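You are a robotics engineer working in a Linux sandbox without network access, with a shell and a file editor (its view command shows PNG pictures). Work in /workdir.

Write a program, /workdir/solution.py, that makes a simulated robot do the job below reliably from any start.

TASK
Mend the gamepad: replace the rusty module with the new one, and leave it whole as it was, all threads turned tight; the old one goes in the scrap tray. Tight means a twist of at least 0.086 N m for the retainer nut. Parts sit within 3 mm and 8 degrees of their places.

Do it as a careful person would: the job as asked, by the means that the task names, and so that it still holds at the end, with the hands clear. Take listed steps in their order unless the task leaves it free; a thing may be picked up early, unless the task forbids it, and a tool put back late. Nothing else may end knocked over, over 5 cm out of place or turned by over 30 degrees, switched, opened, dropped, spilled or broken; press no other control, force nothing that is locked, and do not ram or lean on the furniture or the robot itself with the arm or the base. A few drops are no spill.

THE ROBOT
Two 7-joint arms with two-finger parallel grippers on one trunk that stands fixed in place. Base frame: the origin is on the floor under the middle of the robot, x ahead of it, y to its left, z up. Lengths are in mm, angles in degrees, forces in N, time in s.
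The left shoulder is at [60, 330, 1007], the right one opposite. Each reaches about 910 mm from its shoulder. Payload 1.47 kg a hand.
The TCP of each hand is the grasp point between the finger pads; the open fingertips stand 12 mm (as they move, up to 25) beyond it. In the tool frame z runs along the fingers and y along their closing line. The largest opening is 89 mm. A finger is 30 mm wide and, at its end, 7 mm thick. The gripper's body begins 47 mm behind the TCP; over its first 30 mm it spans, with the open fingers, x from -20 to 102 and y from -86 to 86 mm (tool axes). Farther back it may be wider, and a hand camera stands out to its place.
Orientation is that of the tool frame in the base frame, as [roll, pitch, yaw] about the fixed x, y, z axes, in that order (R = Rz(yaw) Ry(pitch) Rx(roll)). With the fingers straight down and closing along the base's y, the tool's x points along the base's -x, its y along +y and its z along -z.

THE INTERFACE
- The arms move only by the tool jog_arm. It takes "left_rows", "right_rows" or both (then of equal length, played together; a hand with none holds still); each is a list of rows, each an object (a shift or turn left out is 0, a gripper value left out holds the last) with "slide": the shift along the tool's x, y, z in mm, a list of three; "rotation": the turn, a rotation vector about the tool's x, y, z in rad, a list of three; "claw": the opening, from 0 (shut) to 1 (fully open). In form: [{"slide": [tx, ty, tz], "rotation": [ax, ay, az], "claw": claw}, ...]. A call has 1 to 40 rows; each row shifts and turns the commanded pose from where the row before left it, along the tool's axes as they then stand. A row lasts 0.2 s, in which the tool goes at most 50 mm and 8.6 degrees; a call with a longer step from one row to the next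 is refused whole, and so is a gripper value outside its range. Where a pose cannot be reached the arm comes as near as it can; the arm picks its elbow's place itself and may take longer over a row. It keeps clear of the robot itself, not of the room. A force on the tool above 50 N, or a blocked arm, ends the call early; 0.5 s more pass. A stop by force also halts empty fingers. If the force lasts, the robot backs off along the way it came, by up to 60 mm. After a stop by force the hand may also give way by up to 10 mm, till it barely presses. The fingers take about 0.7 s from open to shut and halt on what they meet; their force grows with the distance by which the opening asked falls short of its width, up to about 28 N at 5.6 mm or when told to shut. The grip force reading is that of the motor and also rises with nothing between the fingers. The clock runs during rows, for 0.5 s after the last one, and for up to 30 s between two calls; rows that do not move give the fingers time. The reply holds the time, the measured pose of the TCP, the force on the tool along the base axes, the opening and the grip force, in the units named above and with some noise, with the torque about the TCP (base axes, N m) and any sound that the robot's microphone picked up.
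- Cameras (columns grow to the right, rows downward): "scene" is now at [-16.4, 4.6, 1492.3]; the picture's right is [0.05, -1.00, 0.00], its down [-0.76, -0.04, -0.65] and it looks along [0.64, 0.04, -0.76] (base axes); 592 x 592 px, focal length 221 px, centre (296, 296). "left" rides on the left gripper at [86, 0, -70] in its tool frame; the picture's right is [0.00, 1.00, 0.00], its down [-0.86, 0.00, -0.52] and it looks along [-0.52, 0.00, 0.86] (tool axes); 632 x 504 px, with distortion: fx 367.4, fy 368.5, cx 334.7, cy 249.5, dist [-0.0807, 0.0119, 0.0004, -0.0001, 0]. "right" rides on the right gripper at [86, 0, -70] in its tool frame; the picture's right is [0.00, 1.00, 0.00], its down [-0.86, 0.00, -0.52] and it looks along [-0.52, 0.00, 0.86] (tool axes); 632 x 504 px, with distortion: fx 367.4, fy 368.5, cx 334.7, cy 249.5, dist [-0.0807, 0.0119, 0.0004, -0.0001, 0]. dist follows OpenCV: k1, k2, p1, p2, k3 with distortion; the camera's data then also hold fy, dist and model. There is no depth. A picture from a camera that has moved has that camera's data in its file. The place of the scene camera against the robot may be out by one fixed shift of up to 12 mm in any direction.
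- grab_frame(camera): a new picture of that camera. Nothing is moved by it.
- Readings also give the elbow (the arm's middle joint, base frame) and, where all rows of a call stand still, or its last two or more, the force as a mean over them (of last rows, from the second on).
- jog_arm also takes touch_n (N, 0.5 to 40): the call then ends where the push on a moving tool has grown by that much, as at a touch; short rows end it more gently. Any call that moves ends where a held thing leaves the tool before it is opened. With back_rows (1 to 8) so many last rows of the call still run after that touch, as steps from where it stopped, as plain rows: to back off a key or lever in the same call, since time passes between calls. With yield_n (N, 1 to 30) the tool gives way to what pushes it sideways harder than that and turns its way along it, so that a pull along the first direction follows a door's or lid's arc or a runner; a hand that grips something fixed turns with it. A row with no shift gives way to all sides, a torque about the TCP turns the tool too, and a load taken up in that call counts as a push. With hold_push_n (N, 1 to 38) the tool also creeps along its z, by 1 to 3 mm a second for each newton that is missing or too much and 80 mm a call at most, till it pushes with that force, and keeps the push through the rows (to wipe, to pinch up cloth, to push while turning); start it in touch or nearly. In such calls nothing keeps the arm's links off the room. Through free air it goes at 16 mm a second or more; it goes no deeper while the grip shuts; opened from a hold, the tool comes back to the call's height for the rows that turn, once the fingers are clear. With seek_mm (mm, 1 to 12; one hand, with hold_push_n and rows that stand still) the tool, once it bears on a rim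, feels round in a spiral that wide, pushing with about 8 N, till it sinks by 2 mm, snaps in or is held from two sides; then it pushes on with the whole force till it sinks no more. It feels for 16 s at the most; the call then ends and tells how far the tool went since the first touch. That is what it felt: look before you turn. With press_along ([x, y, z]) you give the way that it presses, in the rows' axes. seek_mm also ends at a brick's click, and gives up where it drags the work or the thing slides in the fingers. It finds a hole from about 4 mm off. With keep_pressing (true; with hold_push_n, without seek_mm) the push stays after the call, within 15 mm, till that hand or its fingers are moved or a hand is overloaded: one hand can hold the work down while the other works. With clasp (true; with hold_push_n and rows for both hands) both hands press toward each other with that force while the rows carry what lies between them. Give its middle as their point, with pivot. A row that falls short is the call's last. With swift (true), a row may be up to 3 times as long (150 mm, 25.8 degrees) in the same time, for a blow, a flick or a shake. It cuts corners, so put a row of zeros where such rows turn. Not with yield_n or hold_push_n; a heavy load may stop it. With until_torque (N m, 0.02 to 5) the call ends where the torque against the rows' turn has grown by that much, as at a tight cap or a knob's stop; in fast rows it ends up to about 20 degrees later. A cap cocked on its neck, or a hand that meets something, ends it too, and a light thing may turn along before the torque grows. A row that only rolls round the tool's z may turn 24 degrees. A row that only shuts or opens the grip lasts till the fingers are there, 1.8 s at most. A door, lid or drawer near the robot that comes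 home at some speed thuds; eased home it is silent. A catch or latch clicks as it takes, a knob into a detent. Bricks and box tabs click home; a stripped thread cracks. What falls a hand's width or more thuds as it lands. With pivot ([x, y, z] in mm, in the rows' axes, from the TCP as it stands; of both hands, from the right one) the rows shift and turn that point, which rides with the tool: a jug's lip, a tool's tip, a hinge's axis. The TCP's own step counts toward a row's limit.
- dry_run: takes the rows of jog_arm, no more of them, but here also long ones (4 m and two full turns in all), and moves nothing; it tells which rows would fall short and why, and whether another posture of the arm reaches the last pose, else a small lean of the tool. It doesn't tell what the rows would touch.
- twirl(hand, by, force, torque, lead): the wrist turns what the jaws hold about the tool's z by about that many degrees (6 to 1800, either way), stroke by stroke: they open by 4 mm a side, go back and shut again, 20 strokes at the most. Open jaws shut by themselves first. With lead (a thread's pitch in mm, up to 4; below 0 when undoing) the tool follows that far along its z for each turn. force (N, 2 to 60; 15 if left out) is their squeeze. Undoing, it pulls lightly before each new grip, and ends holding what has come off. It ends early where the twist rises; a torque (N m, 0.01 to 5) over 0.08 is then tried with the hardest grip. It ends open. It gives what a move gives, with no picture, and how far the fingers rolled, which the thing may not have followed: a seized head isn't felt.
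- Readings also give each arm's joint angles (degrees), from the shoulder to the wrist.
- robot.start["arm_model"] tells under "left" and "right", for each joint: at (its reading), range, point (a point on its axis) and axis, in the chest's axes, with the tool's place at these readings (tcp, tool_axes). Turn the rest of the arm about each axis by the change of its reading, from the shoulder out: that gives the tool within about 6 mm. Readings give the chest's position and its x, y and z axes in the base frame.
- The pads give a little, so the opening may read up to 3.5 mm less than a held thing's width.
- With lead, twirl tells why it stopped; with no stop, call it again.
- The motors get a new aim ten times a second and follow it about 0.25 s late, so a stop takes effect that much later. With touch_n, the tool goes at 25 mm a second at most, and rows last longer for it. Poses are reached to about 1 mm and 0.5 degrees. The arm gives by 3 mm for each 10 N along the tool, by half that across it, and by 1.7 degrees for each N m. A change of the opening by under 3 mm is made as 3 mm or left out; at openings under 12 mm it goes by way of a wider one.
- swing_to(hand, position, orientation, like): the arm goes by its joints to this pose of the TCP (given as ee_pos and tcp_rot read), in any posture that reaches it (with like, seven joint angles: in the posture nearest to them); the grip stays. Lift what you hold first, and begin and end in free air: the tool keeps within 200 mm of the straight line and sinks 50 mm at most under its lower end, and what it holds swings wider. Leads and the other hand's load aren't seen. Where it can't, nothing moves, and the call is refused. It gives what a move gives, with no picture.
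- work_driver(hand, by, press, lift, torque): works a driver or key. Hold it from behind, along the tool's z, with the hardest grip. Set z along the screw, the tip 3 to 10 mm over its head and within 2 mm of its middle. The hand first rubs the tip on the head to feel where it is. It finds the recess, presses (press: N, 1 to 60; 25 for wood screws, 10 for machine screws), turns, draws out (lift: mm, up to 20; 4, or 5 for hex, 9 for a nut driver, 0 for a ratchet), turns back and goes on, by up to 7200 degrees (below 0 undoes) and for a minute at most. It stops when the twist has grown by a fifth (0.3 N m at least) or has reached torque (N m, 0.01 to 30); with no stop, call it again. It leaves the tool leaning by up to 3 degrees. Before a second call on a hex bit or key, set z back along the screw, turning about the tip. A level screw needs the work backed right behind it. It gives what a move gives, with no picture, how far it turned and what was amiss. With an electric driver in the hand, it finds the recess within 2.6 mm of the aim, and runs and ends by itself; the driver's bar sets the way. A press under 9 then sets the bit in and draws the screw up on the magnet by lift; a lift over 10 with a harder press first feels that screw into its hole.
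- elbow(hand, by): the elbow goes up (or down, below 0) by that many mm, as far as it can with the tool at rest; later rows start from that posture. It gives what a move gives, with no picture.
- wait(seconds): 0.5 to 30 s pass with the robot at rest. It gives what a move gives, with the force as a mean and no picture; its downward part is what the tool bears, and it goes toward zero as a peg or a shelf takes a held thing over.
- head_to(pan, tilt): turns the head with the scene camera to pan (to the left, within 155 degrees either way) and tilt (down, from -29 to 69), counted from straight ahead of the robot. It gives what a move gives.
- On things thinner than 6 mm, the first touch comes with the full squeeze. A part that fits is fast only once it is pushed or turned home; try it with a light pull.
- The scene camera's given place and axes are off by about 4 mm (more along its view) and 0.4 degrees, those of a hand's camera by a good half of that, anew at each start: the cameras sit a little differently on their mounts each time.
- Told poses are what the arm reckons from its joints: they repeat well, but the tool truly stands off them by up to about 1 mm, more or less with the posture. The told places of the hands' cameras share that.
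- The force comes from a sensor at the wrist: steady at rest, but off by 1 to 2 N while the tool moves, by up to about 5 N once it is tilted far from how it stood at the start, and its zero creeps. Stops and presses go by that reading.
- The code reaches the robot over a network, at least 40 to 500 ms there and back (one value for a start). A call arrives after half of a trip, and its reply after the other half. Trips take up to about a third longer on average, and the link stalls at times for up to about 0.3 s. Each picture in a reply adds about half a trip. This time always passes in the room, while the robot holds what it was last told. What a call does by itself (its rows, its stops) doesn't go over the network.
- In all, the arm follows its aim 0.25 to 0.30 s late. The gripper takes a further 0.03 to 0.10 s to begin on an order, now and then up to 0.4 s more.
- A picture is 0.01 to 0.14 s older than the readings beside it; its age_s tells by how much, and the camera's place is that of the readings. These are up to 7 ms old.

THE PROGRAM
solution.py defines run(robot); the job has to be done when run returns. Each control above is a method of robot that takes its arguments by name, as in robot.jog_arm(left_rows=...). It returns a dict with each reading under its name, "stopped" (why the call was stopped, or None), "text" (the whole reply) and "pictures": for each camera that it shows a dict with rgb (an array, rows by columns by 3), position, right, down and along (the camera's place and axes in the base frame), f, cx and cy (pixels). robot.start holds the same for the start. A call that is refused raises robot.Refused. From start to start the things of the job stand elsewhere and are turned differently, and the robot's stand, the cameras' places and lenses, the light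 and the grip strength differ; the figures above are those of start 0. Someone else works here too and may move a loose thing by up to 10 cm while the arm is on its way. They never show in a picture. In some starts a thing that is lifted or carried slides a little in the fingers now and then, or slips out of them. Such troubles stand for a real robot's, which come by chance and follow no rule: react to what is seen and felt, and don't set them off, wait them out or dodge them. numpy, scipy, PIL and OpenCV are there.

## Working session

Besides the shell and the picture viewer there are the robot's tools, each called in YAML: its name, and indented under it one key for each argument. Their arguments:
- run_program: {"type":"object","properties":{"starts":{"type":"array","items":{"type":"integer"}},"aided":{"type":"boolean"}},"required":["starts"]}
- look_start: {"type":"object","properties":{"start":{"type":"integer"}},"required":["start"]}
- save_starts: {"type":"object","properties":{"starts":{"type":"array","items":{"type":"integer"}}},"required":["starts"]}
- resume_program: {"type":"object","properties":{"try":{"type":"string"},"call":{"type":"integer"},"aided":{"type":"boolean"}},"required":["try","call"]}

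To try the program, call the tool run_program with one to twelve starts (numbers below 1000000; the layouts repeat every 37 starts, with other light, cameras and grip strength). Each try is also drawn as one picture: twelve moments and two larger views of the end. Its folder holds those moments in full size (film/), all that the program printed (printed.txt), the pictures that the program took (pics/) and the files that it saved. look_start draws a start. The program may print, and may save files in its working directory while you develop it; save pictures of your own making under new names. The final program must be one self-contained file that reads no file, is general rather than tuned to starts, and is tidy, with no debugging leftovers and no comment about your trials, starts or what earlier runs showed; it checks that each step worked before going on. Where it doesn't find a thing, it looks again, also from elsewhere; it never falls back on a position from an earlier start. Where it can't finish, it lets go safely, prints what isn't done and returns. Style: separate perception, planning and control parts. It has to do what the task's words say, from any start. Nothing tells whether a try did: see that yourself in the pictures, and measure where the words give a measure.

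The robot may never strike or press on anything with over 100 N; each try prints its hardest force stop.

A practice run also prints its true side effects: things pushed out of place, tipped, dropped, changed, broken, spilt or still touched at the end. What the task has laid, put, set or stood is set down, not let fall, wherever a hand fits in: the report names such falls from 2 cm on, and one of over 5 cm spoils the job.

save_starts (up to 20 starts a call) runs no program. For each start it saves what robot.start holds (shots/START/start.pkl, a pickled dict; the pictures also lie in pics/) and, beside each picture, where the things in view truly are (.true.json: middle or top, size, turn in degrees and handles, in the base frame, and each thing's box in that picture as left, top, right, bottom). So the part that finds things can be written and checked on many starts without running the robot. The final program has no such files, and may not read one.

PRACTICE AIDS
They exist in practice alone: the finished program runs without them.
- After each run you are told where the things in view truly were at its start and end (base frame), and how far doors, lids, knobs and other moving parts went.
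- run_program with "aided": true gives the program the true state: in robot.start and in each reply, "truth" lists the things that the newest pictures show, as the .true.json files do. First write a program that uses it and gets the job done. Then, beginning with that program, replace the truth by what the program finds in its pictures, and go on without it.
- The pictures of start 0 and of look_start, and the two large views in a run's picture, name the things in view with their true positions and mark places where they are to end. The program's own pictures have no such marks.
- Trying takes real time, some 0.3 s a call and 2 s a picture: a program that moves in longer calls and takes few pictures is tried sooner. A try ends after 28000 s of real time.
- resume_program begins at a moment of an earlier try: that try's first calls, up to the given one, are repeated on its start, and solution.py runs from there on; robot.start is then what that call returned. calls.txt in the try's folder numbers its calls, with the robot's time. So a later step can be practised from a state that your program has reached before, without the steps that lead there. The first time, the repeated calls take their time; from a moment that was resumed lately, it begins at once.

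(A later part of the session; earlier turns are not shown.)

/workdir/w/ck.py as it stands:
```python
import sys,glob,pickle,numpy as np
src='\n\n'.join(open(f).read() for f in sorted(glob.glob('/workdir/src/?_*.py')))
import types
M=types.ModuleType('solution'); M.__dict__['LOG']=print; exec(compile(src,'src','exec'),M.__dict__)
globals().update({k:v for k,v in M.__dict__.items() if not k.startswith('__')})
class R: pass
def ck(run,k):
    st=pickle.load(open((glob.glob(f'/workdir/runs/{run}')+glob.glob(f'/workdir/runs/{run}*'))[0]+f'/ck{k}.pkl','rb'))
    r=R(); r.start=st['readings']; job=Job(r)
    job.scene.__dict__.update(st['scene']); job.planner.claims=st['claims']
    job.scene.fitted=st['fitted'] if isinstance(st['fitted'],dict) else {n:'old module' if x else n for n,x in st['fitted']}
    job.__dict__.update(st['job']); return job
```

```bash
cd /workdir && cat src/e_move.py
```

```text
# ======================================================================================
# Control
# ======================================================================================

def row(step):
    return {'slide': step[:3, 3].tolist(), 'rotation': Rotation.from_matrix(step[:3, :3]).as_rotvec().tolist()}


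class Arm:
    """One arm and its hand. Every move starts from the measured pose, so errors do not add up."""

    def __init__(self, robot, side, readings):
        self.robot, self.side, self.readings = robot, side, readings
        self.shoulder = np.add(readings['chest position'], readings['arm_model'][side]['point'][0])
        self.tare, self.pressing, self.sounds = np.zeros(3), None, ''

    def read(self, name):
        return np.array(self.readings[f'{self.side}_{name}'], float)

    @property
    def pose(self):
        return frame(self.read('ee_pos'), spin('xyz', self.read('tcp_rot')))

    @property
    def height(self):
        return self.read('ee_pos')[2]

    @property
    def width(self):
        return float(self.read('width'))

    @property
    def force(self):
        return self.read('wrist_force') - self.tare

    @property
    def twist(self):
        return self.read('moment')[2]

    @property
    def points(self):
        return arm_points(self.pose, self.width, self.shoulder, self.read('elbow'))

    @property
    def twisted(self):
        """Whether the shoulder or the wrist has flipped over, as may happen when the hand leans."""
        angles = self.read('joint angles')
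        return np.abs(angles[[0, 2, 4]]).max() > 95 or angles[5] < 10

    @property
    def stopped(self):
        return self.readings['stopped']

    def order(self, control, **arguments):
        try:
            self.readings.update(control(**arguments))
        except self.robot.Refused as refusal:
            raise Trouble(f'a move was refused ({refusal})') from refusal
        self.sounds += ''.join(line for line in self.readings['text'].splitlines() if line.startswith('heard'))
        if 'left the tool' in (self.stopped or ''):
            raise Trouble('the load slipped out of the fingers')

    def play(self, rows, **options):
        for first in range(0, len(rows), 40):
            self.order(self.robot.jog_arm, **{f'{self.side}_rows': rows[first:first + 40]}, **options)
            if self.stopped:
                break

    def raise_elbow(self, within):
        """Bring the elbow back up, where the planning takes it to be."""
        if length(self.read('elbow') - arm_joints(self.pose, self.shoulder)[2]) > within:
            self.order(self.robot.elbow, hand=self.side, by=150)

    def swing(self, goal):
        """Go by the joints, in free air, into the usual posture: the elbow up and the wrist bent downwards."""
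        root, _, elbow = arm_joints(goal, self.shoulder)
        way, mirror = bearing(root - self.shoulder), 1 if self.side == 'right' else -1
        rolls = mirror * np.array([way, 90 * goal[:3, 2] @ heading(way + 90), wrist_roll(goal, elbow) - 180])
        self.order(self.robot.swing_to, hand=self.side, position=goal[:3, 3].tolist(),
                   orientation=Rotation.from_matrix(goal[:3, :3]).as_euler('xyz', degrees=True).tolist(),
                   like=np.array([rolls[0], 10, 0, 90, rolls[1], 80, rolls[2]]).tolist())
        if self.stopped:
            raise Trouble(f'the {self.side} arm did not get into its posture: {self.stopped}')

    def path(self, goals, stride=45.0, start=None):
        joint = self.read('joint angles')[6] if self.side == 'right' else None
        return path(self.pose if start is None else start, goals, stride, self.shoulder, joint)

    def follow(self, poses, opening=None, **options):
        rows = [row(inverse(a) @ b) for a, b in zip(poses, poses[1:])]
        if opening is not None:
            rows[0]['claw'] = min(1.0, opening / WIDEST)
        self.play(rows, **options)

    def go(self, *goals, opening=None, stride=45.0):
        """Move through free air."""
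        self.follow(self.path(goals, stride), opening)
        miss, turn = apart(self.pose, goals[-1])
        if self.stopped or miss > 10 or turn > 4:
            raise Trouble(f'the {self.side} hand did not get to its goal: {self.stopped or "out of reach"}')
        self.tare = self.read('wrist_force')

    def shift(self, vector, stride=45.0, **options):
        self.follow(self.path([moved(self.pose, vector)], stride), **options)

    def settle(self, goal, within=0.6):
        for _ in range(4):
            miss = goal[:3, 3] - self.pose[:3, 3]
            if length(miss[:2]) < within and abs(miss[2]) < 0.8:
                break
            self.follow(self.path([goal]))

    def lower(self, goal, beyond=0.0, slow=3.0):
        """Go to the goal, the last part and so much beyond it gently; tells whether that touched."""
        near = moved(goal, slow * UP)
        poses = self.path([near])[:-1] if self.height > near[2, 3] else [self.pose]
        self.follow(poses + glide(poses[-1], moved(goal, -beyond * UP), 0, 1.6)[0], touch_n=4.0)
        return bool(self.stopped)

    def grip(self, opening):
        self.play([{'claw': min(1.0, opening / WIDEST)}])

    def strain(self, rise):
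        """Aim so much higher or lower against what holds the tool, and aside so as to keep the force upright."""
        step = rise * UP + self.force * (0.35, 0.35, 0)
        self.shift(step, 4.0)
        return step

    def press(self):
        """Press straight down as hard as the arm may, and keep that up until it is told to let up."""
        if self.pressing is None:
            self.pressing = unit(sum(self.strain(-3.5) for _ in range(4)))
        self.play([{}] * 6, hold_push_n=38, press_along=(self.pressing @ self.pose[:3, :3]).tolist(), keep_pressing=True)

    def let_up(self):
        if self.pressing is not None:
            way, start, self.pressing = self.pressing, self.height, None
            for _ in range(4):
                if self.height < start + 8:
                    self.shift(-20 * way, 7.0)

    def feel_in(self, radius):
        """Feel round on a rim till what the hand holds sinks into its hole."""
        self.play([{}, {}], hold_push_n=8, seek_mm=radius, press_along=(-UP @ self.pose[:3, :3]).tolist())

    def tug(self):
        """Lift a little and come back; tells whether the pad came up with what the hand holds."""
        start = self.pose
        self.shift(4 * UP)
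        weight = -self.force[2]
        self.follow(self.path([start]))
        return weight > 2.0

    def pull(self, limit):
        """Pull upwards, harder and harder; tells whether what the hand holds came loose."""
        start, strained, self.sounds = self.height, 0, ''
        for step in (6, 4, 3, 3, 3, 3, 3, 3, 3, 3):
            strained += self.strain(step)
            if self.stopped:
                return False
            if self.height > start + 3 and ('pop' in self.sounds or -self.force[2] < 2):
                return True
            if self.height > start + 9 or -self.force[2] > limit:
                break
        self.shift(-strained, 5.0)
        return False


def rolling(degrees, pitch=0.0, rate=23.0):
    """Rows that roll the tool about its axis while it follows a thread."""
    count = int(np.ceil(abs(degrees) / rate))
    return [row(flat(0, 0, pitch * degrees / count / 360, degrees / count)) for _ in range(count)]


Load = namedtuple('Load', 'name pose grip')


class Hands:
    """Looking, taking, carrying and setting down with the right hand, and holding with the left."""

    STATIONS = ((450, -200), (520, 60), (720, -10), (720, -280))
    RESTS = {'left': frame((560, 450, 1110), hand_axes(195, 0, -90)), 'right': upright(500, -620, 980, 180)}

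    def __init__(self, robot):
        self.robot, self.readings = robot, dict(robot.start)
        self.worker, self.holder = Arm(robot, 'right', self.readings), Arm(robot, 'left', self.readings)
        self.scene = Scene()
        self.planner = Planner(self.scene, {arm.side: arm.shoulder for arm in (self.worker, self.holder)})
        self.load, self.holding, self.view, self.subject = None, None, None, None

    def look(self):
        self.readings.update(self.robot.grab_frame(camera='right'))
        picture = self.readings.pop('pictures')['right']
        hands = [(hand_shape(round(self.worker.width), 8), self.worker.pose), (hand_shape(0), self.holder.pose)]
        self.follow_load()
        self.view = View(picture, hands, self.scene.gain).mount(self.scene.mount)
        return self.view

    def look_from(self, poses):
        for pose in poses:
            self.visit(pose, None if self.load else WIDEST)
            yield self.look()

    def overview(self):
        return self.look_from(frame((x, y, 1200), hand_axes(0) @ spin('z', 90)) @ inverse(CAMERA) for x, y in self.STATIONS)

    def look_round(self, x, y):
        return self.look_from(self.planner.viewpoints(np.array([x, y, self.scene.top + 18])))

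    def comb(self, name):
        """Search for a thing that rests on the bench: round its last known place, from high up, and all over."""
        first = chain(self.look_round(*self.scene.pose(name)[:2, 3]), self.overview()) if name in self.scene.loose else ()
        views = chain(first, *(self.look_round(*place) for place in self.STATIONS))
        if not any(self.scene.recognise(view, name) for view in views):
            raise Trouble(f'the {name} is nowhere in sight')

    def locate(self, name):
        """Find a thing at or near its known place; tells whether the hand could stay put for that."""
        if self.scene.recognise(self.look(), name):
            return True
        if name not in ('pad', 'tray'):
            raise Trouble(f'the {name} is not where it was')
        self.let_pad_go()
        self.comb(name)
        return False

    def find(self, name):
        """Find a part in any attitude: round its last known place, else round the places that an overview hints at."""
        def places():
            yield carry(scene.pose(name), scene.shape(name).middle)
            yield from scene.clues(scene.leftovers(list(self.overview()), name), name)
            yield from self.STATIONS

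        scene = self.scene
        if not any(scene.spot(list(self.look_round(*place[:2])), name) for place in places()):
            raise Trouble(f'the {name} is nowhere in sight')

    def follow_load(self):
        if self.load and self.load.name in self.scene.loose:
            self.scene.loose[self.load.name] = self.worker.pose @ self.load.pose

    def untwist(self):
        """Take the right hand aside without turning its wrist, and get the arm into its usual posture there."""
        worker, rest = self.worker, self.RESTS['right']
        turn = bearing(rest[:3, 3] - worker.shoulder) - bearing(worker.pose[:3, 3] - worker.shoulder)
        self.travel(worker, frame(rest[:3, 3], spin('z', turn) @ worker.pose[:3, :3]))
        worker.swing(rest)

    def visit(self, goal, opening):
        """Bring the right hand to a pose; if it arrives empty and upright but twisted, put that right and come again."""
        self.travel(self.worker, goal, opening)
        if self.worker.twisted and tilt_of(goal) > 170 and not self.load:
            self.untwist()
            self.travel(self.worker, goal, opening)

    def travel(self, arm, goal, opening=None):
        """Move a hand, with its load, over everything that is in the way."""
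        other = self.holder if arm is self.worker else self.worker
        load = self.load if arm is self.worker else None
        cargo = carry(load.pose, self.scene.shape(load.name).points[::5]) if load else np.empty((0, 3))

        def cloud(pose):
            return np.vstack([arm_points(pose, arm.width if opening is None else opening, arm.shoulder), carry(pose, cargo)])

        for margin in (18, 10, 4):
            space = Space(self.scene, [load.name] if load else [], other.points, margin, 10 if load else 50)
            stations = space.route(arm.pose, goal, arm.shoulder, lambda way: arm.path(way[1:], 15.0, way[0]), cloud)
            if stations:
                arm.go(*stations, opening=opening, stride=25.0 if load and load.name == 'pad' else 45.0)
                arm.raise_elbow(40 if arm is self.worker else 130)
                return self.follow_load()
        raise Trouble('no clear way was found')

    def hover(self, name, grip, aside=0.0):
        pose = self.scene.pose(name)
        self.visit(moved(pose @ grip.pose, HOVER * UP + aside * pose[:3, 1]), grip.opening)

    def reach_for(self, name, choose, aside=0.0):
        """Hover over a thing until it is seen right below; gives the grip that was chosen."""
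        for _ in range(4):
            grip, before = choose(), self.scene.pose(name)
            self.hover(name, grip, aside)
            stayed = self.locate('pad' if name in self.scene.fitted else name)
            miss, turn = apart(before @ grip.pose, self.scene.pose(name) @ grip.pose)
            if stayed and miss < 10 and turn < 10:
                return grip
        raise Trouble(f'the {name} does not stay put')

    def take(self, name, grip):
        worker, goal = self.worker, self.scene.pose(name) @ grip.pose
        if worker.lower(goal, slow=0.0) and worker.height > goal[2, 3] + 2.5:
            raise Trouble(f'the hand met something on its way to the {name}')
        worker.settle(goal, 0.8)
        soft = kind(name) == 'cap' and name in self.scene.loose
        worker.grip(grip.width - 4.5 if soft else 0)
        if abs(worker.width - grip.width) > grip.play + 5 * soft:
            if name in self.scene.fitted:
                self.loosened(name)
            raise Trouble(f'the fingers missed the {name}')
        offset = carry(inverse(worker.pose), goal[:3, 3]) * (1, 0, 1)
        self.load = Load(name, moved(inverse(grip.pose), offset), grip)

    def loosened(self, seat):
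        self.subject = self.scene.loosen(seat)
        self.load = self.load and self.load._replace(name=self.subject)

    def pick(self, name, grips=None):
        self.subject, grips = name, grips or partial(standing_grips, name)
        self.take(name, self.reach_for(name, lambda: self.planner.choose(name, grips(), self.worker.pose)))
        self.worker.shift(12 * UP, 6.0)

    def lift_off(self, over):
        """Lift the load straight up from where the hand took it."""
        worker = self.worker
        worker.follow(worker.path([moved(over, (worker.height + 2 - over[2, 3]) * UP), moved(over, HOVER * UP)]), touch_n=6.0)
        if worker.stopped or worker.force[2] < -2.2:
            worker.lower(over)
            self.let_load_go()
            raise Trouble(f'the {self.subject} is caught')
        self.follow_load()

    def let_load_go(self):
        self.follow_load()
        load, self.load = self.load, None
        self.worker.grip(load.grip.opening)

    def set_down(self, pose):
        """Stand the load at a pose on the bench, and draw the hand away."""
        worker, scene = self.worker, self.scene
        name, goal = self.load.name, pose @ inverse(self.load.pose)
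        self.travel(worker, moved(goal, 30 * UP))
        if not worker.lower(goal, beyond=32):
            raise Trouble(f'the {name} did not come down on the bench')
        # A load that touches early has either slid in the fingers or met something; a look tells which.
        early = worker.height - goal[2, 3]
        self.load = self.load._replace(pose=inverse(moved(goal, early * UP)) @ pose)
        self.follow_load()
        if early > 6 and not scene.track(self.look(), name):
            raise Trouble(f'the {name} did not come to rest on the bench')
        self.let_load_go()
        scene.loose[name] = moved(pose, (scene.pose(name) - pose)[:3, 3] * (1, 1, 0))
        worker.go(moved(worker.pose, HOVER * UP))

    def park(self):
        find = partial(self.planner.parking, self.load.name, self.load.grip)
        try:
            pose = find(self.holder.pose)
        except Trouble:
            self.send_holder_home()
            pose = find()
        self.planner.claims.pop(self.load.name, None)
        self.set_down(pose)

    def retrieve(self, name):
        """Get a part, wherever and however it lies, to stand on the bench where it can be taken as usual."""
        scene, planner = self.scene, self.planner
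        self.subject, doubted = name, False
        for _ in range(8):
            self.find(name)
            if scene.seat_under(name):
                return scene.fit(name, scene.seat_under(name))
            if planner.is_ready(name) or name == 'old module' and scene.in_tray(name):
                return None
            grip = planner.choose(name, planner.rescue_grips(name), self.worker.pose)
            self.hover(name, grip)
            doubted = not (scene.track(self.look(), name) or doubted)
            if not doubted:
                self.take(name, grip)
                self.lift_off(self.worker.pose)
                self.park()
        raise Trouble(f'the {name} does not stand up')

    def bring_holder(self, hold):
        """Bring the left hand just over the place where it is to bear on the pad."""
        goal = moved(self.scene.pose('pad') @ hold, 18 * UP)
        self.send_holder_home()
        self.travel(self.worker, self.RESTS['right'])
        self.holder.swing(self.planner.perch(goal))
        self.travel(self.holder, self.planner.gateway(goal))
        self.travel(self.holder, goal)

    def bear_down(self, hold):
        goal = self.scene.pose('pad') @ hold
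        self.holder.go(moved(goal, 7 * UP))
        self.holder.settle(moved(goal, 7 * UP))
        if not self.holder.lower(goal, beyond=6, slow=7) or abs(self.holder.height - goal[2, 3]) > 4:
            raise Trouble('the left hand did not find the pad')
        self.holding = hold
        self.holder.press()

    def let_pad_go(self):
        if self.holding is not None:
            self.holding = None
            self.holder.let_up()

    def send_holder_home(self):
        holder = self.holder
        self.let_pad_go()
        if apart(holder.pose, self.RESTS['left'])[0] > 30:
            self.travel(self.worker, self.RESTS['right'])
            if holder.height < self.scene.top + 110:
                self.travel(holder, self.planner.gateway(holder.pose))
            if holder.height < self.RESTS['left'][2, 3]:
                self.travel(holder, self.planner.perch(holder.pose))
            holder.swing(self.RESTS['left'])
```

```bash
cd /workdir && cat src/f_job.py && cat w/g6.py
```

```text
# ======================================================================================
# The job
# ======================================================================================

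class Job(Hands):
    """The steps of the repair. Each checks its outcome and may be begun again after a mishap."""

    def __init__(self, robot):
        super().__init__(robot)
        self.home, self.pad_place, self.rusty = None, None, None

    def survey(self):
        for arm in (self.holder, self.worker):
            arm.go(moved(arm.pose, max(0.0, 1110 - arm.height) * UP))
        self.holder.grip(0)
        self.holder.swing(self.RESTS['left'])
        scene, views = self.scene, list(self.overview())
        scene.balance(views)
        scene.chart(views)
        for name in ('pad', 'tray', 'new module'):
            if not scene.search(views, name):
                self.comb(name)
        scene.chart(views)

    def gauge(self):
        """Feel how high the bench is, and learn from the pad how the camera sits on the hand."""
        scene, worker, goal = self.scene, self.worker, self.planner.bare_spot()
        self.travel(worker, moved(goal, 40 * UP), 0)
        if not worker.lower(goal, beyond=25, slow=10):
            raise Trouble('the bench was not felt')
        scene.level(worker.height - fingertip(0))
        views = list(self.look_round(*carry(scene.pose('pad'), (0, 10, 0))[:2]))
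        scene.stage(views, 'pad')
        mount, pose, share = calibrate(views, scene.shape('pad'), scene.pose('pad'), scene.mount)
        if share < 0.5 or len(views) < 3:
            self.comb('pad')
            raise Trouble('the views of the pad do not agree')
        scene.mount, scene.loose['pad'], self.home = mount, pose, pose

    def move_pad(self, pose):
        """See to it that the pad stands at this pose."""
        miss, turn = apart(self.scene.pose('pad'), pose)
        if miss > 12 or turn > 8:
            self.pick('pad', partial(self.planner.pad_grips, pose))
            self.set_down(pose)

    def place_pad(self):
        """Put the pad where both hands can work on it, first clearing the new module away if need be."""
        scene, planner = self.scene, self.planner
        pose = planner.work_pose('new module')
        planner.reserve(pose)
        if not (Space(scene, ['pad'], margin=14).clears(carry(pose, BODY.points)) and planner.pad_grips(scene.pose('pad'), pose)):
            self.stand_module()
        self.move_pad(pose)
        self.pad_place = pose

    def stand_module(self):
        if 'new module' not in self.planner.claims:
            self.retrieve('new module')
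            self.planner.claim('new module', self.scene.pose('new module'))

    def pull_off(self, seat):
        planner, grip, pad = self.planner, grip_for(seat), self.scene.pose('pad')
        if not any(self.holding is hold for hold in HOLDS[seat]):
            hold = planner.hold(seat, pad, planner.spaces('pad'))
            if hold is None:
                raise Trouble('the left hand cannot get at the pad')
            self.bring_holder(hold)
            self.reach_for(seat, lambda: grip)
            if apart(pad @ hold, self.scene.pose('pad') @ hold)[0] > 12:
                raise Trouble('the pad has been moved')
            self.bear_down(hold)
        self.take(seat, self.reach_for(seat, lambda: grip))
        if self.holder.force[2] < 25:
            self.holder.press()
        over = self.worker.pose
        planner.to_pull.discard(seat)
        planner.claim_work(self.scene.pose('pad'))
        if not self.worker.pull(33):
            raise Trouble(f'the {seat} did not come loose')
        self.loosened(seat)
        if seat == 'shell':
            self.let_pad_go()
            axis, homewards = bearing(-self.holder.pose[:3, 2]), bearing(self.holder.shoulder - self.holder.pose[:3, 3])
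            self.holder.shift(110 * heading(axis + np.clip(wrap(homewards - axis), -25, 15)))
        self.lift_off(over)

    def take_off(self, name):
        if name in self.scene.fitted:
            self.pull_off(name)
            self.park()

    def nut_grip(self, roll, height):
        return grip_for('nut')._replace(pose=upright(0, 0, height, self.nut_look(roll)))

    def unscrew(self):
        if 'nut' not in self.scene.fitted:
            return
        self.send_holder_home()
        worker = self.worker
        grip = self.reach_for('nut', lambda: self.nut_grip(-STROKE / 2, 28))
        self.take('nut', grip)
        start = worker.pose
        for stroke in range(16):
            trial = 4.0 * (stroke >= 5)
            worker.play([row(inverse(worker.pose) @ start), {'claw': 0}, row(frame(3 * UP)),
                         *rolling(-STROKE, PITCH), row(frame(-(3 + trial) * UP)), {}])
            if trial and worker.force[2] > -1.2 and worker.height > start[2, 3] + 2.5:
                break
            worker.play([row(frame(trial * UP)), {}, {'claw': grip.opening / WIDEST}, *rolling(STROKE)])
        else:
            raise Trouble('the nut does not come off')
        self.loosened('nut')
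        self.lift_off(worker.pose)
        self.locate('pad')
        self.park()

    def nut_look(self, roll):
        """The bearing, in the pad's axes, of a hand rolled so far from the middle of its range."""
        return bearing(self.worker.shoulder - self.scene.pose('nut')[:3, 3]) + roll - yaw_of(self.scene.pose('pad'))

    def lift_bar(self):
        if 'bar' not in self.scene.fitted:
            return
        self.take('bar', self.reach_for('bar', lambda: grip_for('bar')))
        self.loosened('bar')
        self.lift_off(self.worker.pose)
        self.park()

    def find_rust(self):
        self.travel(self.worker, moved(self.scene.pose('pad') @ SEATS['bar'] @ grip_for('bar').pose, 90 * UP), WIDEST)
        view = self.look()
        self.scene.track(view, 'pad')
        green = {}
        for seat in ('left module', 'right module'):
            lid = carry(self.scene.pose(seat), np.c_[disc(5.5), np.full(28, 14)])
            red, leaf, _ = np.median(view.sample(view.project(lid)), 0)
            green[seat] = leaf > red
        if sum(green.values()) != 1:
            raise Trouble('it is not clear which module is rusty')
        self.rusty = min(green, key=green.get)
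        self.scene.fitted[self.rusty] = 'old module'
        self.planner.to_pull = {self.rusty}

    def scrap_module(self):
        name = 'old module'
        if self.rusty in self.scene.fitted:
            self.pull_off(self.rusty)
            self.park()
        self.send_holder_home()
        if not self.scene.in_tray(name):
            self.pick(name)
            self.travel(self.worker, moved(self.planner.drop_point(self.load.grip) @ inverse(self.load.pose), 70 * UP))
            self.locate('tray')
            self.set_down(self.planner.drop_point(self.load.grip))

    def seat_grip(self, seat):
        """The hand's pose on the pad that has its load in the seat, turned most nearly as usual."""
        poses = [SEATS[seat] @ turn @ inverse(self.load.pose) for turn in turns(seat)]
        return Grip(min(poses, key=lambda pose: apart(pose, SEATS[seat] @ grip_for(seat).pose)[1]), None, None)

    def check_load(self):
        name = self.load.name
        taken = self.scene.pose(name)
        if self.scene.track(self.view, name):
            if apart(taken, self.scene.pose(name))[0] > 3:
                raise Trouble(f'the {name} has slid in the fingers')
            self.load = self.load._replace(pose=inverse(self.worker.pose) @ self.scene.pose(name))

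    def offer(self, name, seat):
        """Bring a part over its seat and lower it till it bears; gives the hand's pose for the part home."""
        worker, entry = self.worker, ENTRIES[kind(seat)]
        self.pick(name)
        self.reach_for('pad', lambda: self.seat_grip(seat), -100 if seat == 'shell' else 0)
        self.check_load()
        goal = self.scene.pose('pad') @ self.seat_grip(seat).pose
        above = moved(goal, (entry + 2.5) * UP)
        worker.go(moved(goal, HOVER * UP), above, stride=20.0)
        worker.settle(above, 0.5)
        worker.sounds = ''
        worker.lower(goal, beyond=4, slow=entry + 5)
        LOG('  proud', worker.height - goal[2, 3], (worker.pose - goal)[:2, 3])
        if worker.height > goal[2, 3] + PROUD[kind(seat)]:
            worker.feel_in(3)
            LOG('  felt', worker.height - goal[2, 3], (worker.pose - goal)[:2, 3])
        return goal

    def seated(self, seat):
        name = self.load.name
        self.let_load_go()
        self.scene.fit(name, seat)
        self.planner.claims.pop(name, None)
        self.worker.go(moved(self.worker.pose, HOVER * UP))

    def feel(self, seat):
        """Touch a part in its seat with the shut hand; gives the height of the hand for the part home."""
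        thumb = self.reach_for(seat, lambda: thumb_for(seat))
        goal = self.scene.pose(seat) @ thumb.pose
        touched = self.worker.lower(goal, beyond=4, slow=8)
        LOG('  thumb', self.worker.height - goal[2, 3])
        if not touched or not -2.5 < self.worker.height - goal[2, 3] < PROUD[kind(seat)] + 3:
            self.loosened(seat)
            raise Trouble(f'the {seat} is not in its seat')
        return goal[2, 3]

    def press_home(self, seat):
        """Press on a part in its seat; tells whether it lies as low as it should."""
        worker, home = self.worker, self.feel(seat)
        worker.press()
        LOG('  pressed', worker.height - home)
        proud = worker.height - home
        worker.let_up()
        worker.go(moved(worker.pose, (home + HOVER - worker.height) * UP))
        return proud < 1.5

    def push_on(self, name, seat):
        worker = self.worker
        if seat not in self.scene.fitted:
            self.offer(name, seat)
            self.seated(seat)
        if not (self.press_home(seat) and worker.sounds.count('snap') > worker.sounds.count('pop')):
            self.take(seat, self.reach_for(seat, lambda: grip_for(seat)))
            if not worker.tug():
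                self.loosened(seat)
                raise Trouble(f'the {name} did not click home')
            self.let_load_go()
            worker.go(moved(worker.pose, HOVER * UP))

    def fit_module(self):
        self.push_on('new module', self.rusty)
        other = 'left module' if self.rusty == 'right module' else 'right module'
        self.push_on(other, other)

    def lay_bar(self):
        if 'bar' not in self.scene.fitted:
            goal = self.offer('bar', 'bar')
            if self.worker.height > goal[2, 3] + PROUD['bar']:
                raise Trouble('the bar does not lie on the modules')
            self.seated('bar')

    def screw_on(self):
        """Turn the nut down in short steps, bearing on it so that the pad does not turn along."""
        worker, twist = self.worker, 0.0
        if 'nut' not in self.scene.fitted:
            self.offer('nut', 'nut')
            self.seated('nut')
        grip = self.reach_for('nut', lambda: self.nut_grip(STROKE / 2, 29))
        start = self.scene.pose('nut') @ grip.pose
        if worker.lower(start):
            raise Trouble('the hand met something on its way to the nut')
        for _ in range(14):
            idle, turned = worker.twist, 0.0
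            worker.play([row(inverse(worker.pose) @ start), {'claw': 0}, row(frame(4 * UP))])
            if abs(worker.width - grip.width) > 3.5:
                self.loosened('nut')
                raise Trouble('the nut is not on its stud')
            while turned < STROKE - 5 and twist < TIGHT:
                step = min(STROKE - turned, 27.0 if twist < 0.035 else 8.0)
                worker.play(rolling(step, PITCH, 10))
                turned, twist = turned + step, worker.twist - idle
            worker.play([row(frame(-4 * UP)), {'claw': grip.opening / WIDEST}, *rolling(-turned * (twist < TIGHT))])
            if twist >= TIGHT:
                return worker.go(moved(worker.pose, HOVER * UP))
        raise Trouble('the nut does not get tight')

    def put_back(self):
        if Space(self.scene, ['pad'], margin=1).clears(carry(self.home, BODY.points)):
            self.pad_place = self.home
        self.move_pad(self.pad_place)
        self.locate('pad')
        self.travel(self.worker, self.RESTS['right'])

    def free_hands(self):
        """Stop pressing, stand whatever is still carried on the bench, and take the left hand away."""
        worker, scene = self.worker, self.scene
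        worker.let_up()
        self.follow_load()
        name = self.load.name if self.load and self.load.name in scene.loose else None
        if name:
            worker.grip(0)
        if name and worker.width < 2:
            scene.loose[name] = flat(*scene.loose[name][:2, 3], scene.top, yaw_of(scene.loose[name]))
        if not name or worker.width < 2:
            self.load = None
            worker.grip(worker.width + 10)
        worker.shift(max(0.0, scene.top + 125 - worker.height) * UP, 10.0)
        if worker.twisted:
            self.untwist()
        if self.load and name == 'pad':
            self.set_down(self.planner.work_pose() if self.pad_place is None else self.pad_place)
        elif self.load:
            self.park()
        self.send_holder_home()

    def recover(self):
        """After a mishap: get the hands, the part in question and the pad ready to begin the step again."""
        self.free_hands()
        if self.pad_place is not None:
            self.comb('pad')
        if self.subject in self.scene.loose and self.subject != 'pad':
            self.retrieve(self.subject)
        if self.pad_place is not None:
            self.move_pad(self.pad_place)

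    def persist(self, step):
        """Do a step, beginning it again after a mishap."""
        self.subject = None
        for attempt in range(6):
            try:
                if attempt:
                    self.recover()
                return step()
            except Trouble as trouble:
                print(f'Mishap: {trouble}.')
                LOG('MISHAP', trouble); self.look()
        raise Trouble('it went wrong again and again')

    def give_up(self):
        """Let go safely and take the hands away."""
        for step in (self.free_hands, partial(self.travel, self.worker, self.RESTS['right'])):
            try:
                step()
            except Trouble as trouble:
                print(f'The hands may not be clear: {trouble}.')

    def steps(self):
        return [('find the things', self.survey), ('gauge the bench', self.gauge), ('put the pad to hand', self.place_pad),
                ('stand the new module up', self.stand_module),
                *[(f'take off the {name}', partial(self.take_off, name)) for name in ('left cap', 'right cap', 'cross', 'shell')],
                ('unscrew the nut', self.unscrew), ('lift off the bar', self.lift_bar),
                ('find the rusty module', self.find_rust), ('scrap the rusty module', self.scrap_module),
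                ('fit the new module', self.fit_module), ('lay the bar on', self.lay_bar),
                ('screw the nut on', self.screw_on),
                *[(f'fit the {name}', partial(self.push_on, name, name)) for name in ('shell', 'cross', 'right cap', 'left cap')],
                ('put the pad back', self.put_back)]


STROKE, PITCH, TIGHT = 270.0, 0.8, 0.13


def run(robot):
    job = Job(robot)
    steps = job.steps()
    for number, (_, step) in enumerate(steps):
        try:
            job.persist(step)
        except Trouble as trouble:
            print(f'Giving up: {trouble}. Not done: {"; ".join(text for text, _ in steps[number:])}.')
            return job.give_up()
    print('The gamepad is mended, and the rusty module lies in the scrap tray.')
from ck import *
np.set_printoptions(precision=1,suppress=True)
for run in sys.argv[1:]:
    job=ck(run,11); S=job.scene; Pl=job.planner; pad=S.pose('pad'); sh=Pl.shoulders['left']; print(run,pad[:3,3],yaw_of(pad),'planned',job.pad_place[:3,3],yaw_of(job.pad_place))
    sps=list(Pl.spaces('pad'))
    for h in HOLDS['left module']:
        p=pad@h; pts=arm_points(p,0,sh); r=sps[-1].heights[cells(pts)]-pts[:,2]
        print('  slack',round(min(slack(p,sh),slack(moved(p,70*UP),sh))),'side',round(sideways(p,sh)),'rise',[round(s.rise(pts)) for s in sps],pts[r.argmax()],'gap',round(forearm_gap(arm_joints(pad@SEATS['left module']@GRIPS['module'].pose,Pl.shoulders['right']),arm_joints(p,sh))))
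```

```bash
cd /workdir && cat src/a_head.py src/b_shapes.py
```

```text
"""Mend the gamepad: swap its rusty stick module for the new one.

The right hand does the work and carries the camera that is used; the left hand holds the pad
down while parts are pulled off. The file has four parts: the shapes of the things, perception,
planning and control; the steps of the job follow at the end. Units are mm, degrees and N.
"""
from collections import namedtuple
from copy import copy
from functools import cached_property, lru_cache, partial
from itertools import chain, islice, product

import cv2
import numpy as np
from scipy import ndimage
from scipy.optimize import differential_evolution, least_squares
from scipy.spatial.transform import Rotation

UP = np.array([0.0, 0.0, 1.0])


class Trouble(Exception):
    """A step did not work out."""


def spin(axis, degrees):
    return Rotation.from_euler(axis, degrees, degrees=True).as_matrix()


def frame(place=(0, 0, 0), axes=None):
    pose = np.eye(4)
    pose[:3, 3] = place
    if axes is not None:
        pose[:3, :3] = axes
    return pose


def flat(x, y, z, yaw=0.0):
    return frame((x, y, z), spin('z', yaw))


def moved(pose, shift):
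    return frame(shift) @ pose


def carry(pose, points):
    return np.asarray(points, float) @ pose[:3, :3].T + pose[:3, 3]


def inverse(pose):
    return np.linalg.inv(pose)


def bearing(vector):
    return np.degrees(np.arctan2(vector[1], vector[0]))


def heading(degrees):
    return np.array([np.cos(np.radians(degrees)), np.sin(np.radians(degrees)), 0.0])


def yaw_of(pose):
    return bearing(pose[:3, 0])


def tilt_of(pose):
    return np.degrees(np.arccos(np.clip(pose[2, 2], -1, 1)))


def wrap(degrees, period=360.0):
    return (degrees + period / 2) % period - period / 2


def length(vector):
    return float(np.linalg.norm(vector))


def unit(vector):
    return np.asarray(vector, float) / length(vector)


def apart(a, b):
    """Distance and angle between two poses."""
    turn = Rotation.from_matrix(a[:3, :3].T @ b[:3, :3]).magnitude()
    return length(a[:3, 3] - b[:3, 3]), np.degrees(turn)


# ======================================================================================
# Shapes: each thing is a set of convex solids, with its origin in the middle of its foot
# ======================================================================================

# Colour, and how far it swings with the light and towards white with glare.
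PAINTS = {
    'wood': ((140, 100, 64), 0.25, 25), 'teal': ((35, 135, 120), 0.25, 25),
    'black': ((38, 36, 36), 0.3, 10), 'cream': ((215, 205, 180), 0.12, 8),
    'grey': ((76, 77, 82), 0.25, 12), 'board': ((32, 95, 40), 0.25, 10),
    'steel': ((170, 168, 164), 0.25, 10), 'brass': ((195, 160, 50), 0.25, 10),
    'green': ((55, 175, 70), 0.25, 10), 'rust': ((135, 70, 38), 0.3, 10),
    'red': ((160, 18, 18), 0.25, 10), 'mirror': ((115, 90, 65), 0.5, 45),
    'shade': ((50, 34, 20), 0.35, 2), 'unsure': ((0, 0, 0), 0, 0)}
PAINT = {name: number for number, name in enumerate(PAINTS)}


def box(half_x, half_y, x=0.0, y=0.0):
    return np.array([(1, 1), (-1, 1), (-1, -1), (1, -1)]) * (half_x, half_y) + (x, y)


def disc(radius, x=0.0, y=0.0):
    angles = np.linspace(0, 2 * np.pi, 28 if radius > 5 else 16, endpoint=False)
    return radius * np.c_[np.cos(angles), np.sin(angles)] + (x, y)


def prism(outline, low, high, side, ends=None, taper=1.0, pose=np.eye(4)):
    """A convex solid over an outline that runs anticlockwise."""
    middle = outline.mean(0)
    top = middle + (outline - middle) * taper
    ones = np.ones(len(outline))
    return (carry(pose, np.c_[outline, low * ones]), carry(pose, np.c_[top, high * ones]),
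            PAINT[side], PAINT[ends or side])


def patch(outline, height, paint, pose=np.eye(4)):
    return prism(outline, height - 0.1, height + 0.05, paint, pose=pose)


class Shape:
    """Convex solids, kept as bounding planes for ray casting and as points along their edges."""

    def __init__(self, solids, spacing=1.2):
        self.solids = solids
        self.corners = np.vstack([np.vstack(solid[:2]) for solid in solids])
        self.middle = (self.corners.min(0) + self.corners.max(0)) / 2
        self.radius = np.linalg.norm(self.corners - self.middle, axis=1).max()
        planes, paints, edges, self.firsts = [], [], [], []
        for low, high, side, ends in solids:
            count, first = len(low), len(planes)
            axis = unit(np.cross(low[1] - low[0], low[2] - low[1]))
            self.firsts.append(first)
            for i in range(count):
                j = (i + 1) % count
                normal = unit(np.cross(low[j] - low[i], high[i] - low[i]))
                planes.append((*normal, normal @ low[i]))
                edges += [(low[i], low[j], first + i, first + count),
                          (high[i], high[j], first + i, first + count + 1),
                          (low[j], high[j], first + i, first + j)]
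            planes += [(*-axis, -axis @ low[0]), (*axis, axis @ high[0])]
            paints += [side] * count + [ends] * 2
        self.planes, self.paints = np.array(planes), np.array(paints)
        self.owner = np.searchsorted(self.firsts, np.arange(len(planes)), 'right') - 1
        points, tangents, faces = [], [], []
        for start, end, *pair in edges:
            count = max(1, round(length(end - start) / spacing))
            points += [start + (end - start) * (k + 0.5) / count for k in range(count)]
            tangents += [unit(end - start)] * count
            faces += [pair] * count
        self.points, self.tangents, self.faces = map(np.array, (points, tangents, faces))

    def centre(self, paint):
        """The middle of the solids that bear this paint."""
        corners = np.vstack([np.vstack(solid[:2]) for solid in self.solids if PAINT[paint] in solid[2:]])
        return (corners.min(0) + corners.max(0)) / 2

    def cast(self, eye, rays):
        """Distance to, and paint of, what each unit ray meets first."""
        depth, paint = np.full(len(rays), np.inf), np.zeros(len(rays), int)
        offset = self.middle - eye
        near = np.flatnonzero(offset @ offset - (rays @ offset) ** 2 < self.radius ** 2)
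        if len(near):
            slope = self.planes[:, :3] @ rays[near].T
            slope[np.abs(slope) < 1e-9] = 1e-9
            reach = (self.planes[:, 3] - self.planes[:, :3] @ eye)[:, None] / slope
            entries = np.where(slope < 0, reach, -np.inf)
            enter = np.maximum.reduceat(entries, self.firsts)
            leave = np.minimum.reduceat(np.where(slope > 0, reach, np.inf), self.firsts)
            enter[(enter > leave) | (enter < 0)] = np.inf
            depth[near] = enter.min(0)
            met = self.owner[:, None] == enter.argmin(0)
            paint[near] = self.paints[np.where(met, entries, -np.inf).argmax(0)]
        return depth, paint

    def contour(self, eye):
        """Edge points where the outline or a change of paint may show from the eye."""
        facing = (self.planes[:, :3] @ eye > self.planes[:, 3])[self.faces]
        paints = self.paints[self.faces]
        shown = (facing[:, 0] != facing[:, 1]) | (facing[:, 0] & (paints[:, 0] != paints[:, 1]))
        return self.points[shown], self.tangents[shown]


# The gamepad's own axes: x to its right, y to its back, z up from the bench.
HALF_OUTLINE = np.array([
    (31, -11), (35, -11.5), (38, -13), (41, -16.5), (52.5, -37.3), (55.5, -41.6), (59, -44.1), (63, -45.5),
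    (67.5, -45.5), (72, -44.3), (75.7, -42.1), (79.4, -38.9), (82.3, -34.4), (83.4, -29), (82.5, -20),
    (75.9, 25.5), (74.9, 31), (73.2, 35.9), (70, 40.6), (65.8, 44.1), (61, 46.2), (55, 47)])


def casing(inset, low, high, side, ends):
    """The gamepad's outline, split into convex solids."""
    def mirrored(points):
        return points[::-1] * (-1, 1)

    ahead = np.gradient(HALF_OUTLINE, axis=0)
    half = HALF_OUTLINE - inset * ahead[:, ::-1] * (1, -1) / np.linalg.norm(ahead, axis=1, keepdims=True)
    pieces = [half[3:]] + [half[[k, k + 1, -1]] for k in range(3)]
    pieces += [mirrored(piece) for piece in pieces] + [np.vstack([half[[0, -1]], mirrored(half[[0, -1]])])]
    return [prism(piece, low, high, side, ends) for piece in pieces]


def module(metal, lid, mark, lying=False):
    """A stick module; its metal sides mirror the bench, but for the one that faces up when it lies."""
    sides = [frame(axes=spin('xz', (90, turn))) for turn in (0, 90, 180, 270)]
    return Shape([prism(box(10, 10), 0, 14, metal, lid), patch(disc(7.4), 14, mark),
                  *[patch(box(10, 7, 0, 7), 10, lid, side) for side in sides[3:] if lying],
                  *[patch(box(6, 3.5, 0, 7.5), 10.05, mark, side) for side in sides],
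                  prism(disc(2.5), 14, 38.5, 'black'), prism(disc(2.5), 38.5, 40, 'black', taper=0.5)], 0.8)


BODY = Shape([
    *casing(0.6, 2.9, 12.2, 'black', 'black'), prism(box(62, 22, 0, 17), 12.2, 14.4, 'unsure', 'board'),
    prism(box(30, 1, 0, 42), 12, 17, 'black'), prism(box(14, 1, 0, -6.5), 12, 17, 'black'),
    prism(box(12, 2.5, 45, 46), 4, 12, 'unsure'), prism(box(12, 2.5, -45, 46), 4, 12, 'unsure'),
    prism(disc(3.2, -55, 28), 14, 52, 'unsure'), prism(disc(3.6, 0, 9), 14, 40, 'unsure'),
    *[prism(box(9, 1.2, 0, 11.6), 14, 17.3, 'grey', pose=flat(x, 9, 0, turn))
      for x in (-30, 30) for turn in (0, 90, 180, 270)]])
SHELL = Shape([
    *casing(0, 0, 32, 'teal', 'teal'),
    *[prism(disc(3.9, 55 + x, 28 + y), 32, 33.5, 'cream') for x, y in ((9, 0), (-9, 0), (0, 9), (0, -9))],
    *[prism(box(3.75, 1.8, x, 33), 32, 32.75, 'black') for x in (-12, 12)],
    *[patch(disc(6, x, 9), 32, 'black') for x in (-30, 30)], patch(disc(3.5, -55, 28), 32, 'unsure')])
CAP = Shape([prism(disc(11), 0, 1.6, 'black'), prism(disc(5.5), 1.6, 11.4, 'black'),
             prism(disc(9.45), 11.4, 16.4, 'black')], 0.8)
CROSS = Shape([prism(box(11.3, 3.9), 0, 10, 'grey'), prism(box(3.9, 11.3), 0, 10, 'grey')], 0.8)
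NUT = Shape([prism(disc(8.5), 0, 10, 'brass'), patch(disc(2.6), 10, 'unsure')], 0.8)
BAR = Shape([prism(box(41, 9), 0, 4, 'unsure', 'steel'), *[patch(disc(3, x, 0), 4, 'unsure') for x in (-30, 0, 30)]])
SOUND_MODULE, RUSTY_MODULE = module('mirror', 'steel', 'green'), module('unsure', 'rust', 'rust')
LYING_MODULE = module('mirror', 'steel', 'green', lying=True)
TRAY = Shape([prism(box(54, 39), 0, 4, 'red'),
              *[prism(box(55, 2.5, 0, y), 0, 22, 'red') for y in (-37.5, 37.5)],
              *[prism(box(2.5, 40, x, 0), 0, 22, 'red') for x in (-52.5, 52.5)]], 2.5)

# For each thing: its shape, the paint that gives it away, and the turn after which it looks the same.
KINDS = {'pad': (BODY, 'teal', 360), 'tray': (TRAY, 'red', 180), 'shell': (SHELL, 'teal', 360),
         'cap': (CAP, 'black', 0), 'cross': (CROSS, 'grey', 90), 'nut': (NUT, 'brass', 0),
         'bar': (BAR, 'steel', 180), 'module': (SOUND_MODULE, 'green', 90), 'old module': (RUSTY_MODULE, 'rust', 90)}
SEATS = {'left module': flat(-30, 9, 14), 'right module': flat(30, 9, 14), 'bar': flat(0, 9, 28),
         'nut': flat(0, 9, 32), 'shell': flat(0, 0, 14), 'cross': flat(-55, 28, 46.2),
         'left cap': flat(-30, 9, 46.4), 'right cap': flat(30, 9, 46.4)}
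# How far above its seat a part has to be before it can go in, and how proud it may stand once it has found the way.
ENTRIES = {'module': 3.3, 'bar': 26, 'nut': 8, 'shell': 10, 'cross': 6, 'cap': 7.6}
PROUD = {'module': 2.4, 'bar': 2, 'nut': 6.5, 'shell': 3, 'cross': 2.5, 'cap': 3.5}
ON_ITS_SIDE = frame((-20, 0, 10), spin('y', 90))


def kind(name):
    return name if name in KINDS else name.split()[-1]


def turns(name):
    """The turns about its upright that leave a thing looking the same."""
    return [flat(0, 0, 0, turn) for turn in range(0, 360, KINDS[kind(name)][2] or 30)]


def overturned(shape, pose):
    return pose @ frame(2 * shape.middle * UP, spin('x', 180))


def resting(shape, axes):
    """The pose with these axes that has a shape resting on the level 0, its middle over the origin."""
    return frame((*-(axes @ shape.middle)[:2], -(shape.corners @ axes[2]).min()), axes)


@lru_cache
def assembly(parts):
    """The gamepad with these (seat, name) parts in it, less what the shell hides."""
    solids = list(BODY.solids)
    for seat, name in parts:
        solids += [(carry(SEATS[seat], low), carry(SEATS[seat], high), *paints)
                   for low, high, *paints in KINDS[kind(name)][0].solids]
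    if 'shell' in dict(parts):
        solids = [solid for solid in solids if not 14 < solid[1][:, 2].max() < 45]
    return Shape(solids, 1.6)


def hand_boxes(opening):
    """The hand as boxes (pose in the tool frame, half sizes); the fingers come first."""
    def between(low, high):
        return frame(np.add(low, high) / 2), np.abs(np.subtract(high, low)) / 2

    half, tip = opening / 2, fingertip(opening)
    boxes = []
    for sign in (1, -1):
        boxes += [between((-15.5, sign * half, tip - 42), (15.5, sign * (half + 6.5), tip)),
                  between((-10, sign * half, tip - 42), (10, sign * (half + 13), tip - 8)),
                  between((-13, sign * max(half - 8, 0), -50), (13, sign * (half + 14), tip - 40)),
                  (frame((0, sign * (half + 28.5), tip - 56), spin('x', -sign * 33.7)), np.array([13, 26.5, 7]))]
    return boxes + [between(*corners) for corners in (
        ((-25, -50, -80), (30, 50, -43)), ((-38, -50, -190), (38, 50, -80)), ((-58, -20, -120), (-33, 20, -82)),
        ((74, -13, -97), (110, 13, -65)), ((36, -5, -124), (80, 5, -88)), ((-45, -45, -290), (45, 45, -190)))]


def fingertip(opening):
    """How far the fingertips stand beyond the TCP."""
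    return np.interp(opening, (0, 20, 40, 55, 70, 89), (24.9, 25.7, 24.6, 22.6, 19.2, 12.7))


@lru_cache
def hand_shape(opening, count=None):
    return Shape([prism(box(x, y), -z, z, 'unsure', pose=pose) for pose, (x, y, z) in hand_boxes(opening)[:count]], 50)


@lru_cache
def hand_points(opening):
    """Points all over the hand, closer together on the fingers."""
    clouds = []
    for pose, half in hand_boxes(opening):
        spacing = 10 if pose[2, 3] > -45 else 22
        grid = np.stack(np.meshgrid(*[np.linspace(-h, h, int(2 * h / spacing) + 2) for h in half]), -1).reshape(-1, 3)
        clouds.append(carry(pose, grid[(np.abs(grid) > half - 0.01).any(1)]))
    return np.vstack(clouds)


def arm_joints(pose, shoulder, elbow=None):
    """Where the hand's root, the wrist and the elbow are; an elbow that is not given is taken to point up."""
    root, axis = carry(pose, -247 * UP), pose[:3, 2]
    wrist, bend = root, elbow
    for _ in range(3):
        if elbow is None:
            way, span = unit(shoulder - wrist), np.clip(length(shoulder - wrist), 100, 648)
            along = (span ** 2 + 351 ** 2 - 298 ** 2) / (2 * span)
            bend = wrist + along * way + np.sqrt(351 ** 2 - along ** 2) * unit(UP - way[2] * way)
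        wrist = root + 76 * unit(bend - root - axis * (axis @ (bend - root)) + 1e-6)
    return root, wrist, bend


def forearm_gap(joints, others):
    """The least distance between the middle lines of two forearms."""
    a, b = (np.vstack([np.linspace(start, end, 12) for start, end in zip(arm, arm[1:])]) for arm in (joints, others))
    return np.linalg.norm(a[:, None] - b, axis=2).min()


BALL = np.vstack([np.c_[disc(1) * np.sqrt(1 - z * z), np.full(16, z)] for z in (-0.95, -0.6, 0, 0.6, 0.95)])


def arm_points(pose, opening, shoulder, elbow=None):
    """Points over a hand at a pose, and over the links of its arm."""
    joints = [*arm_joints(pose, shoulder, elbow), shoulder]
    links = [(np.linspace(start, end, count)[:, None] + radius * BALL).reshape(-1, 3)
             for start, end, count, radius in zip(joints, joints[1:], (3, 12, 6), (55, 80, 70))]
    return np.vstack([carry(pose, hand_points(round(opening))), *links])
```

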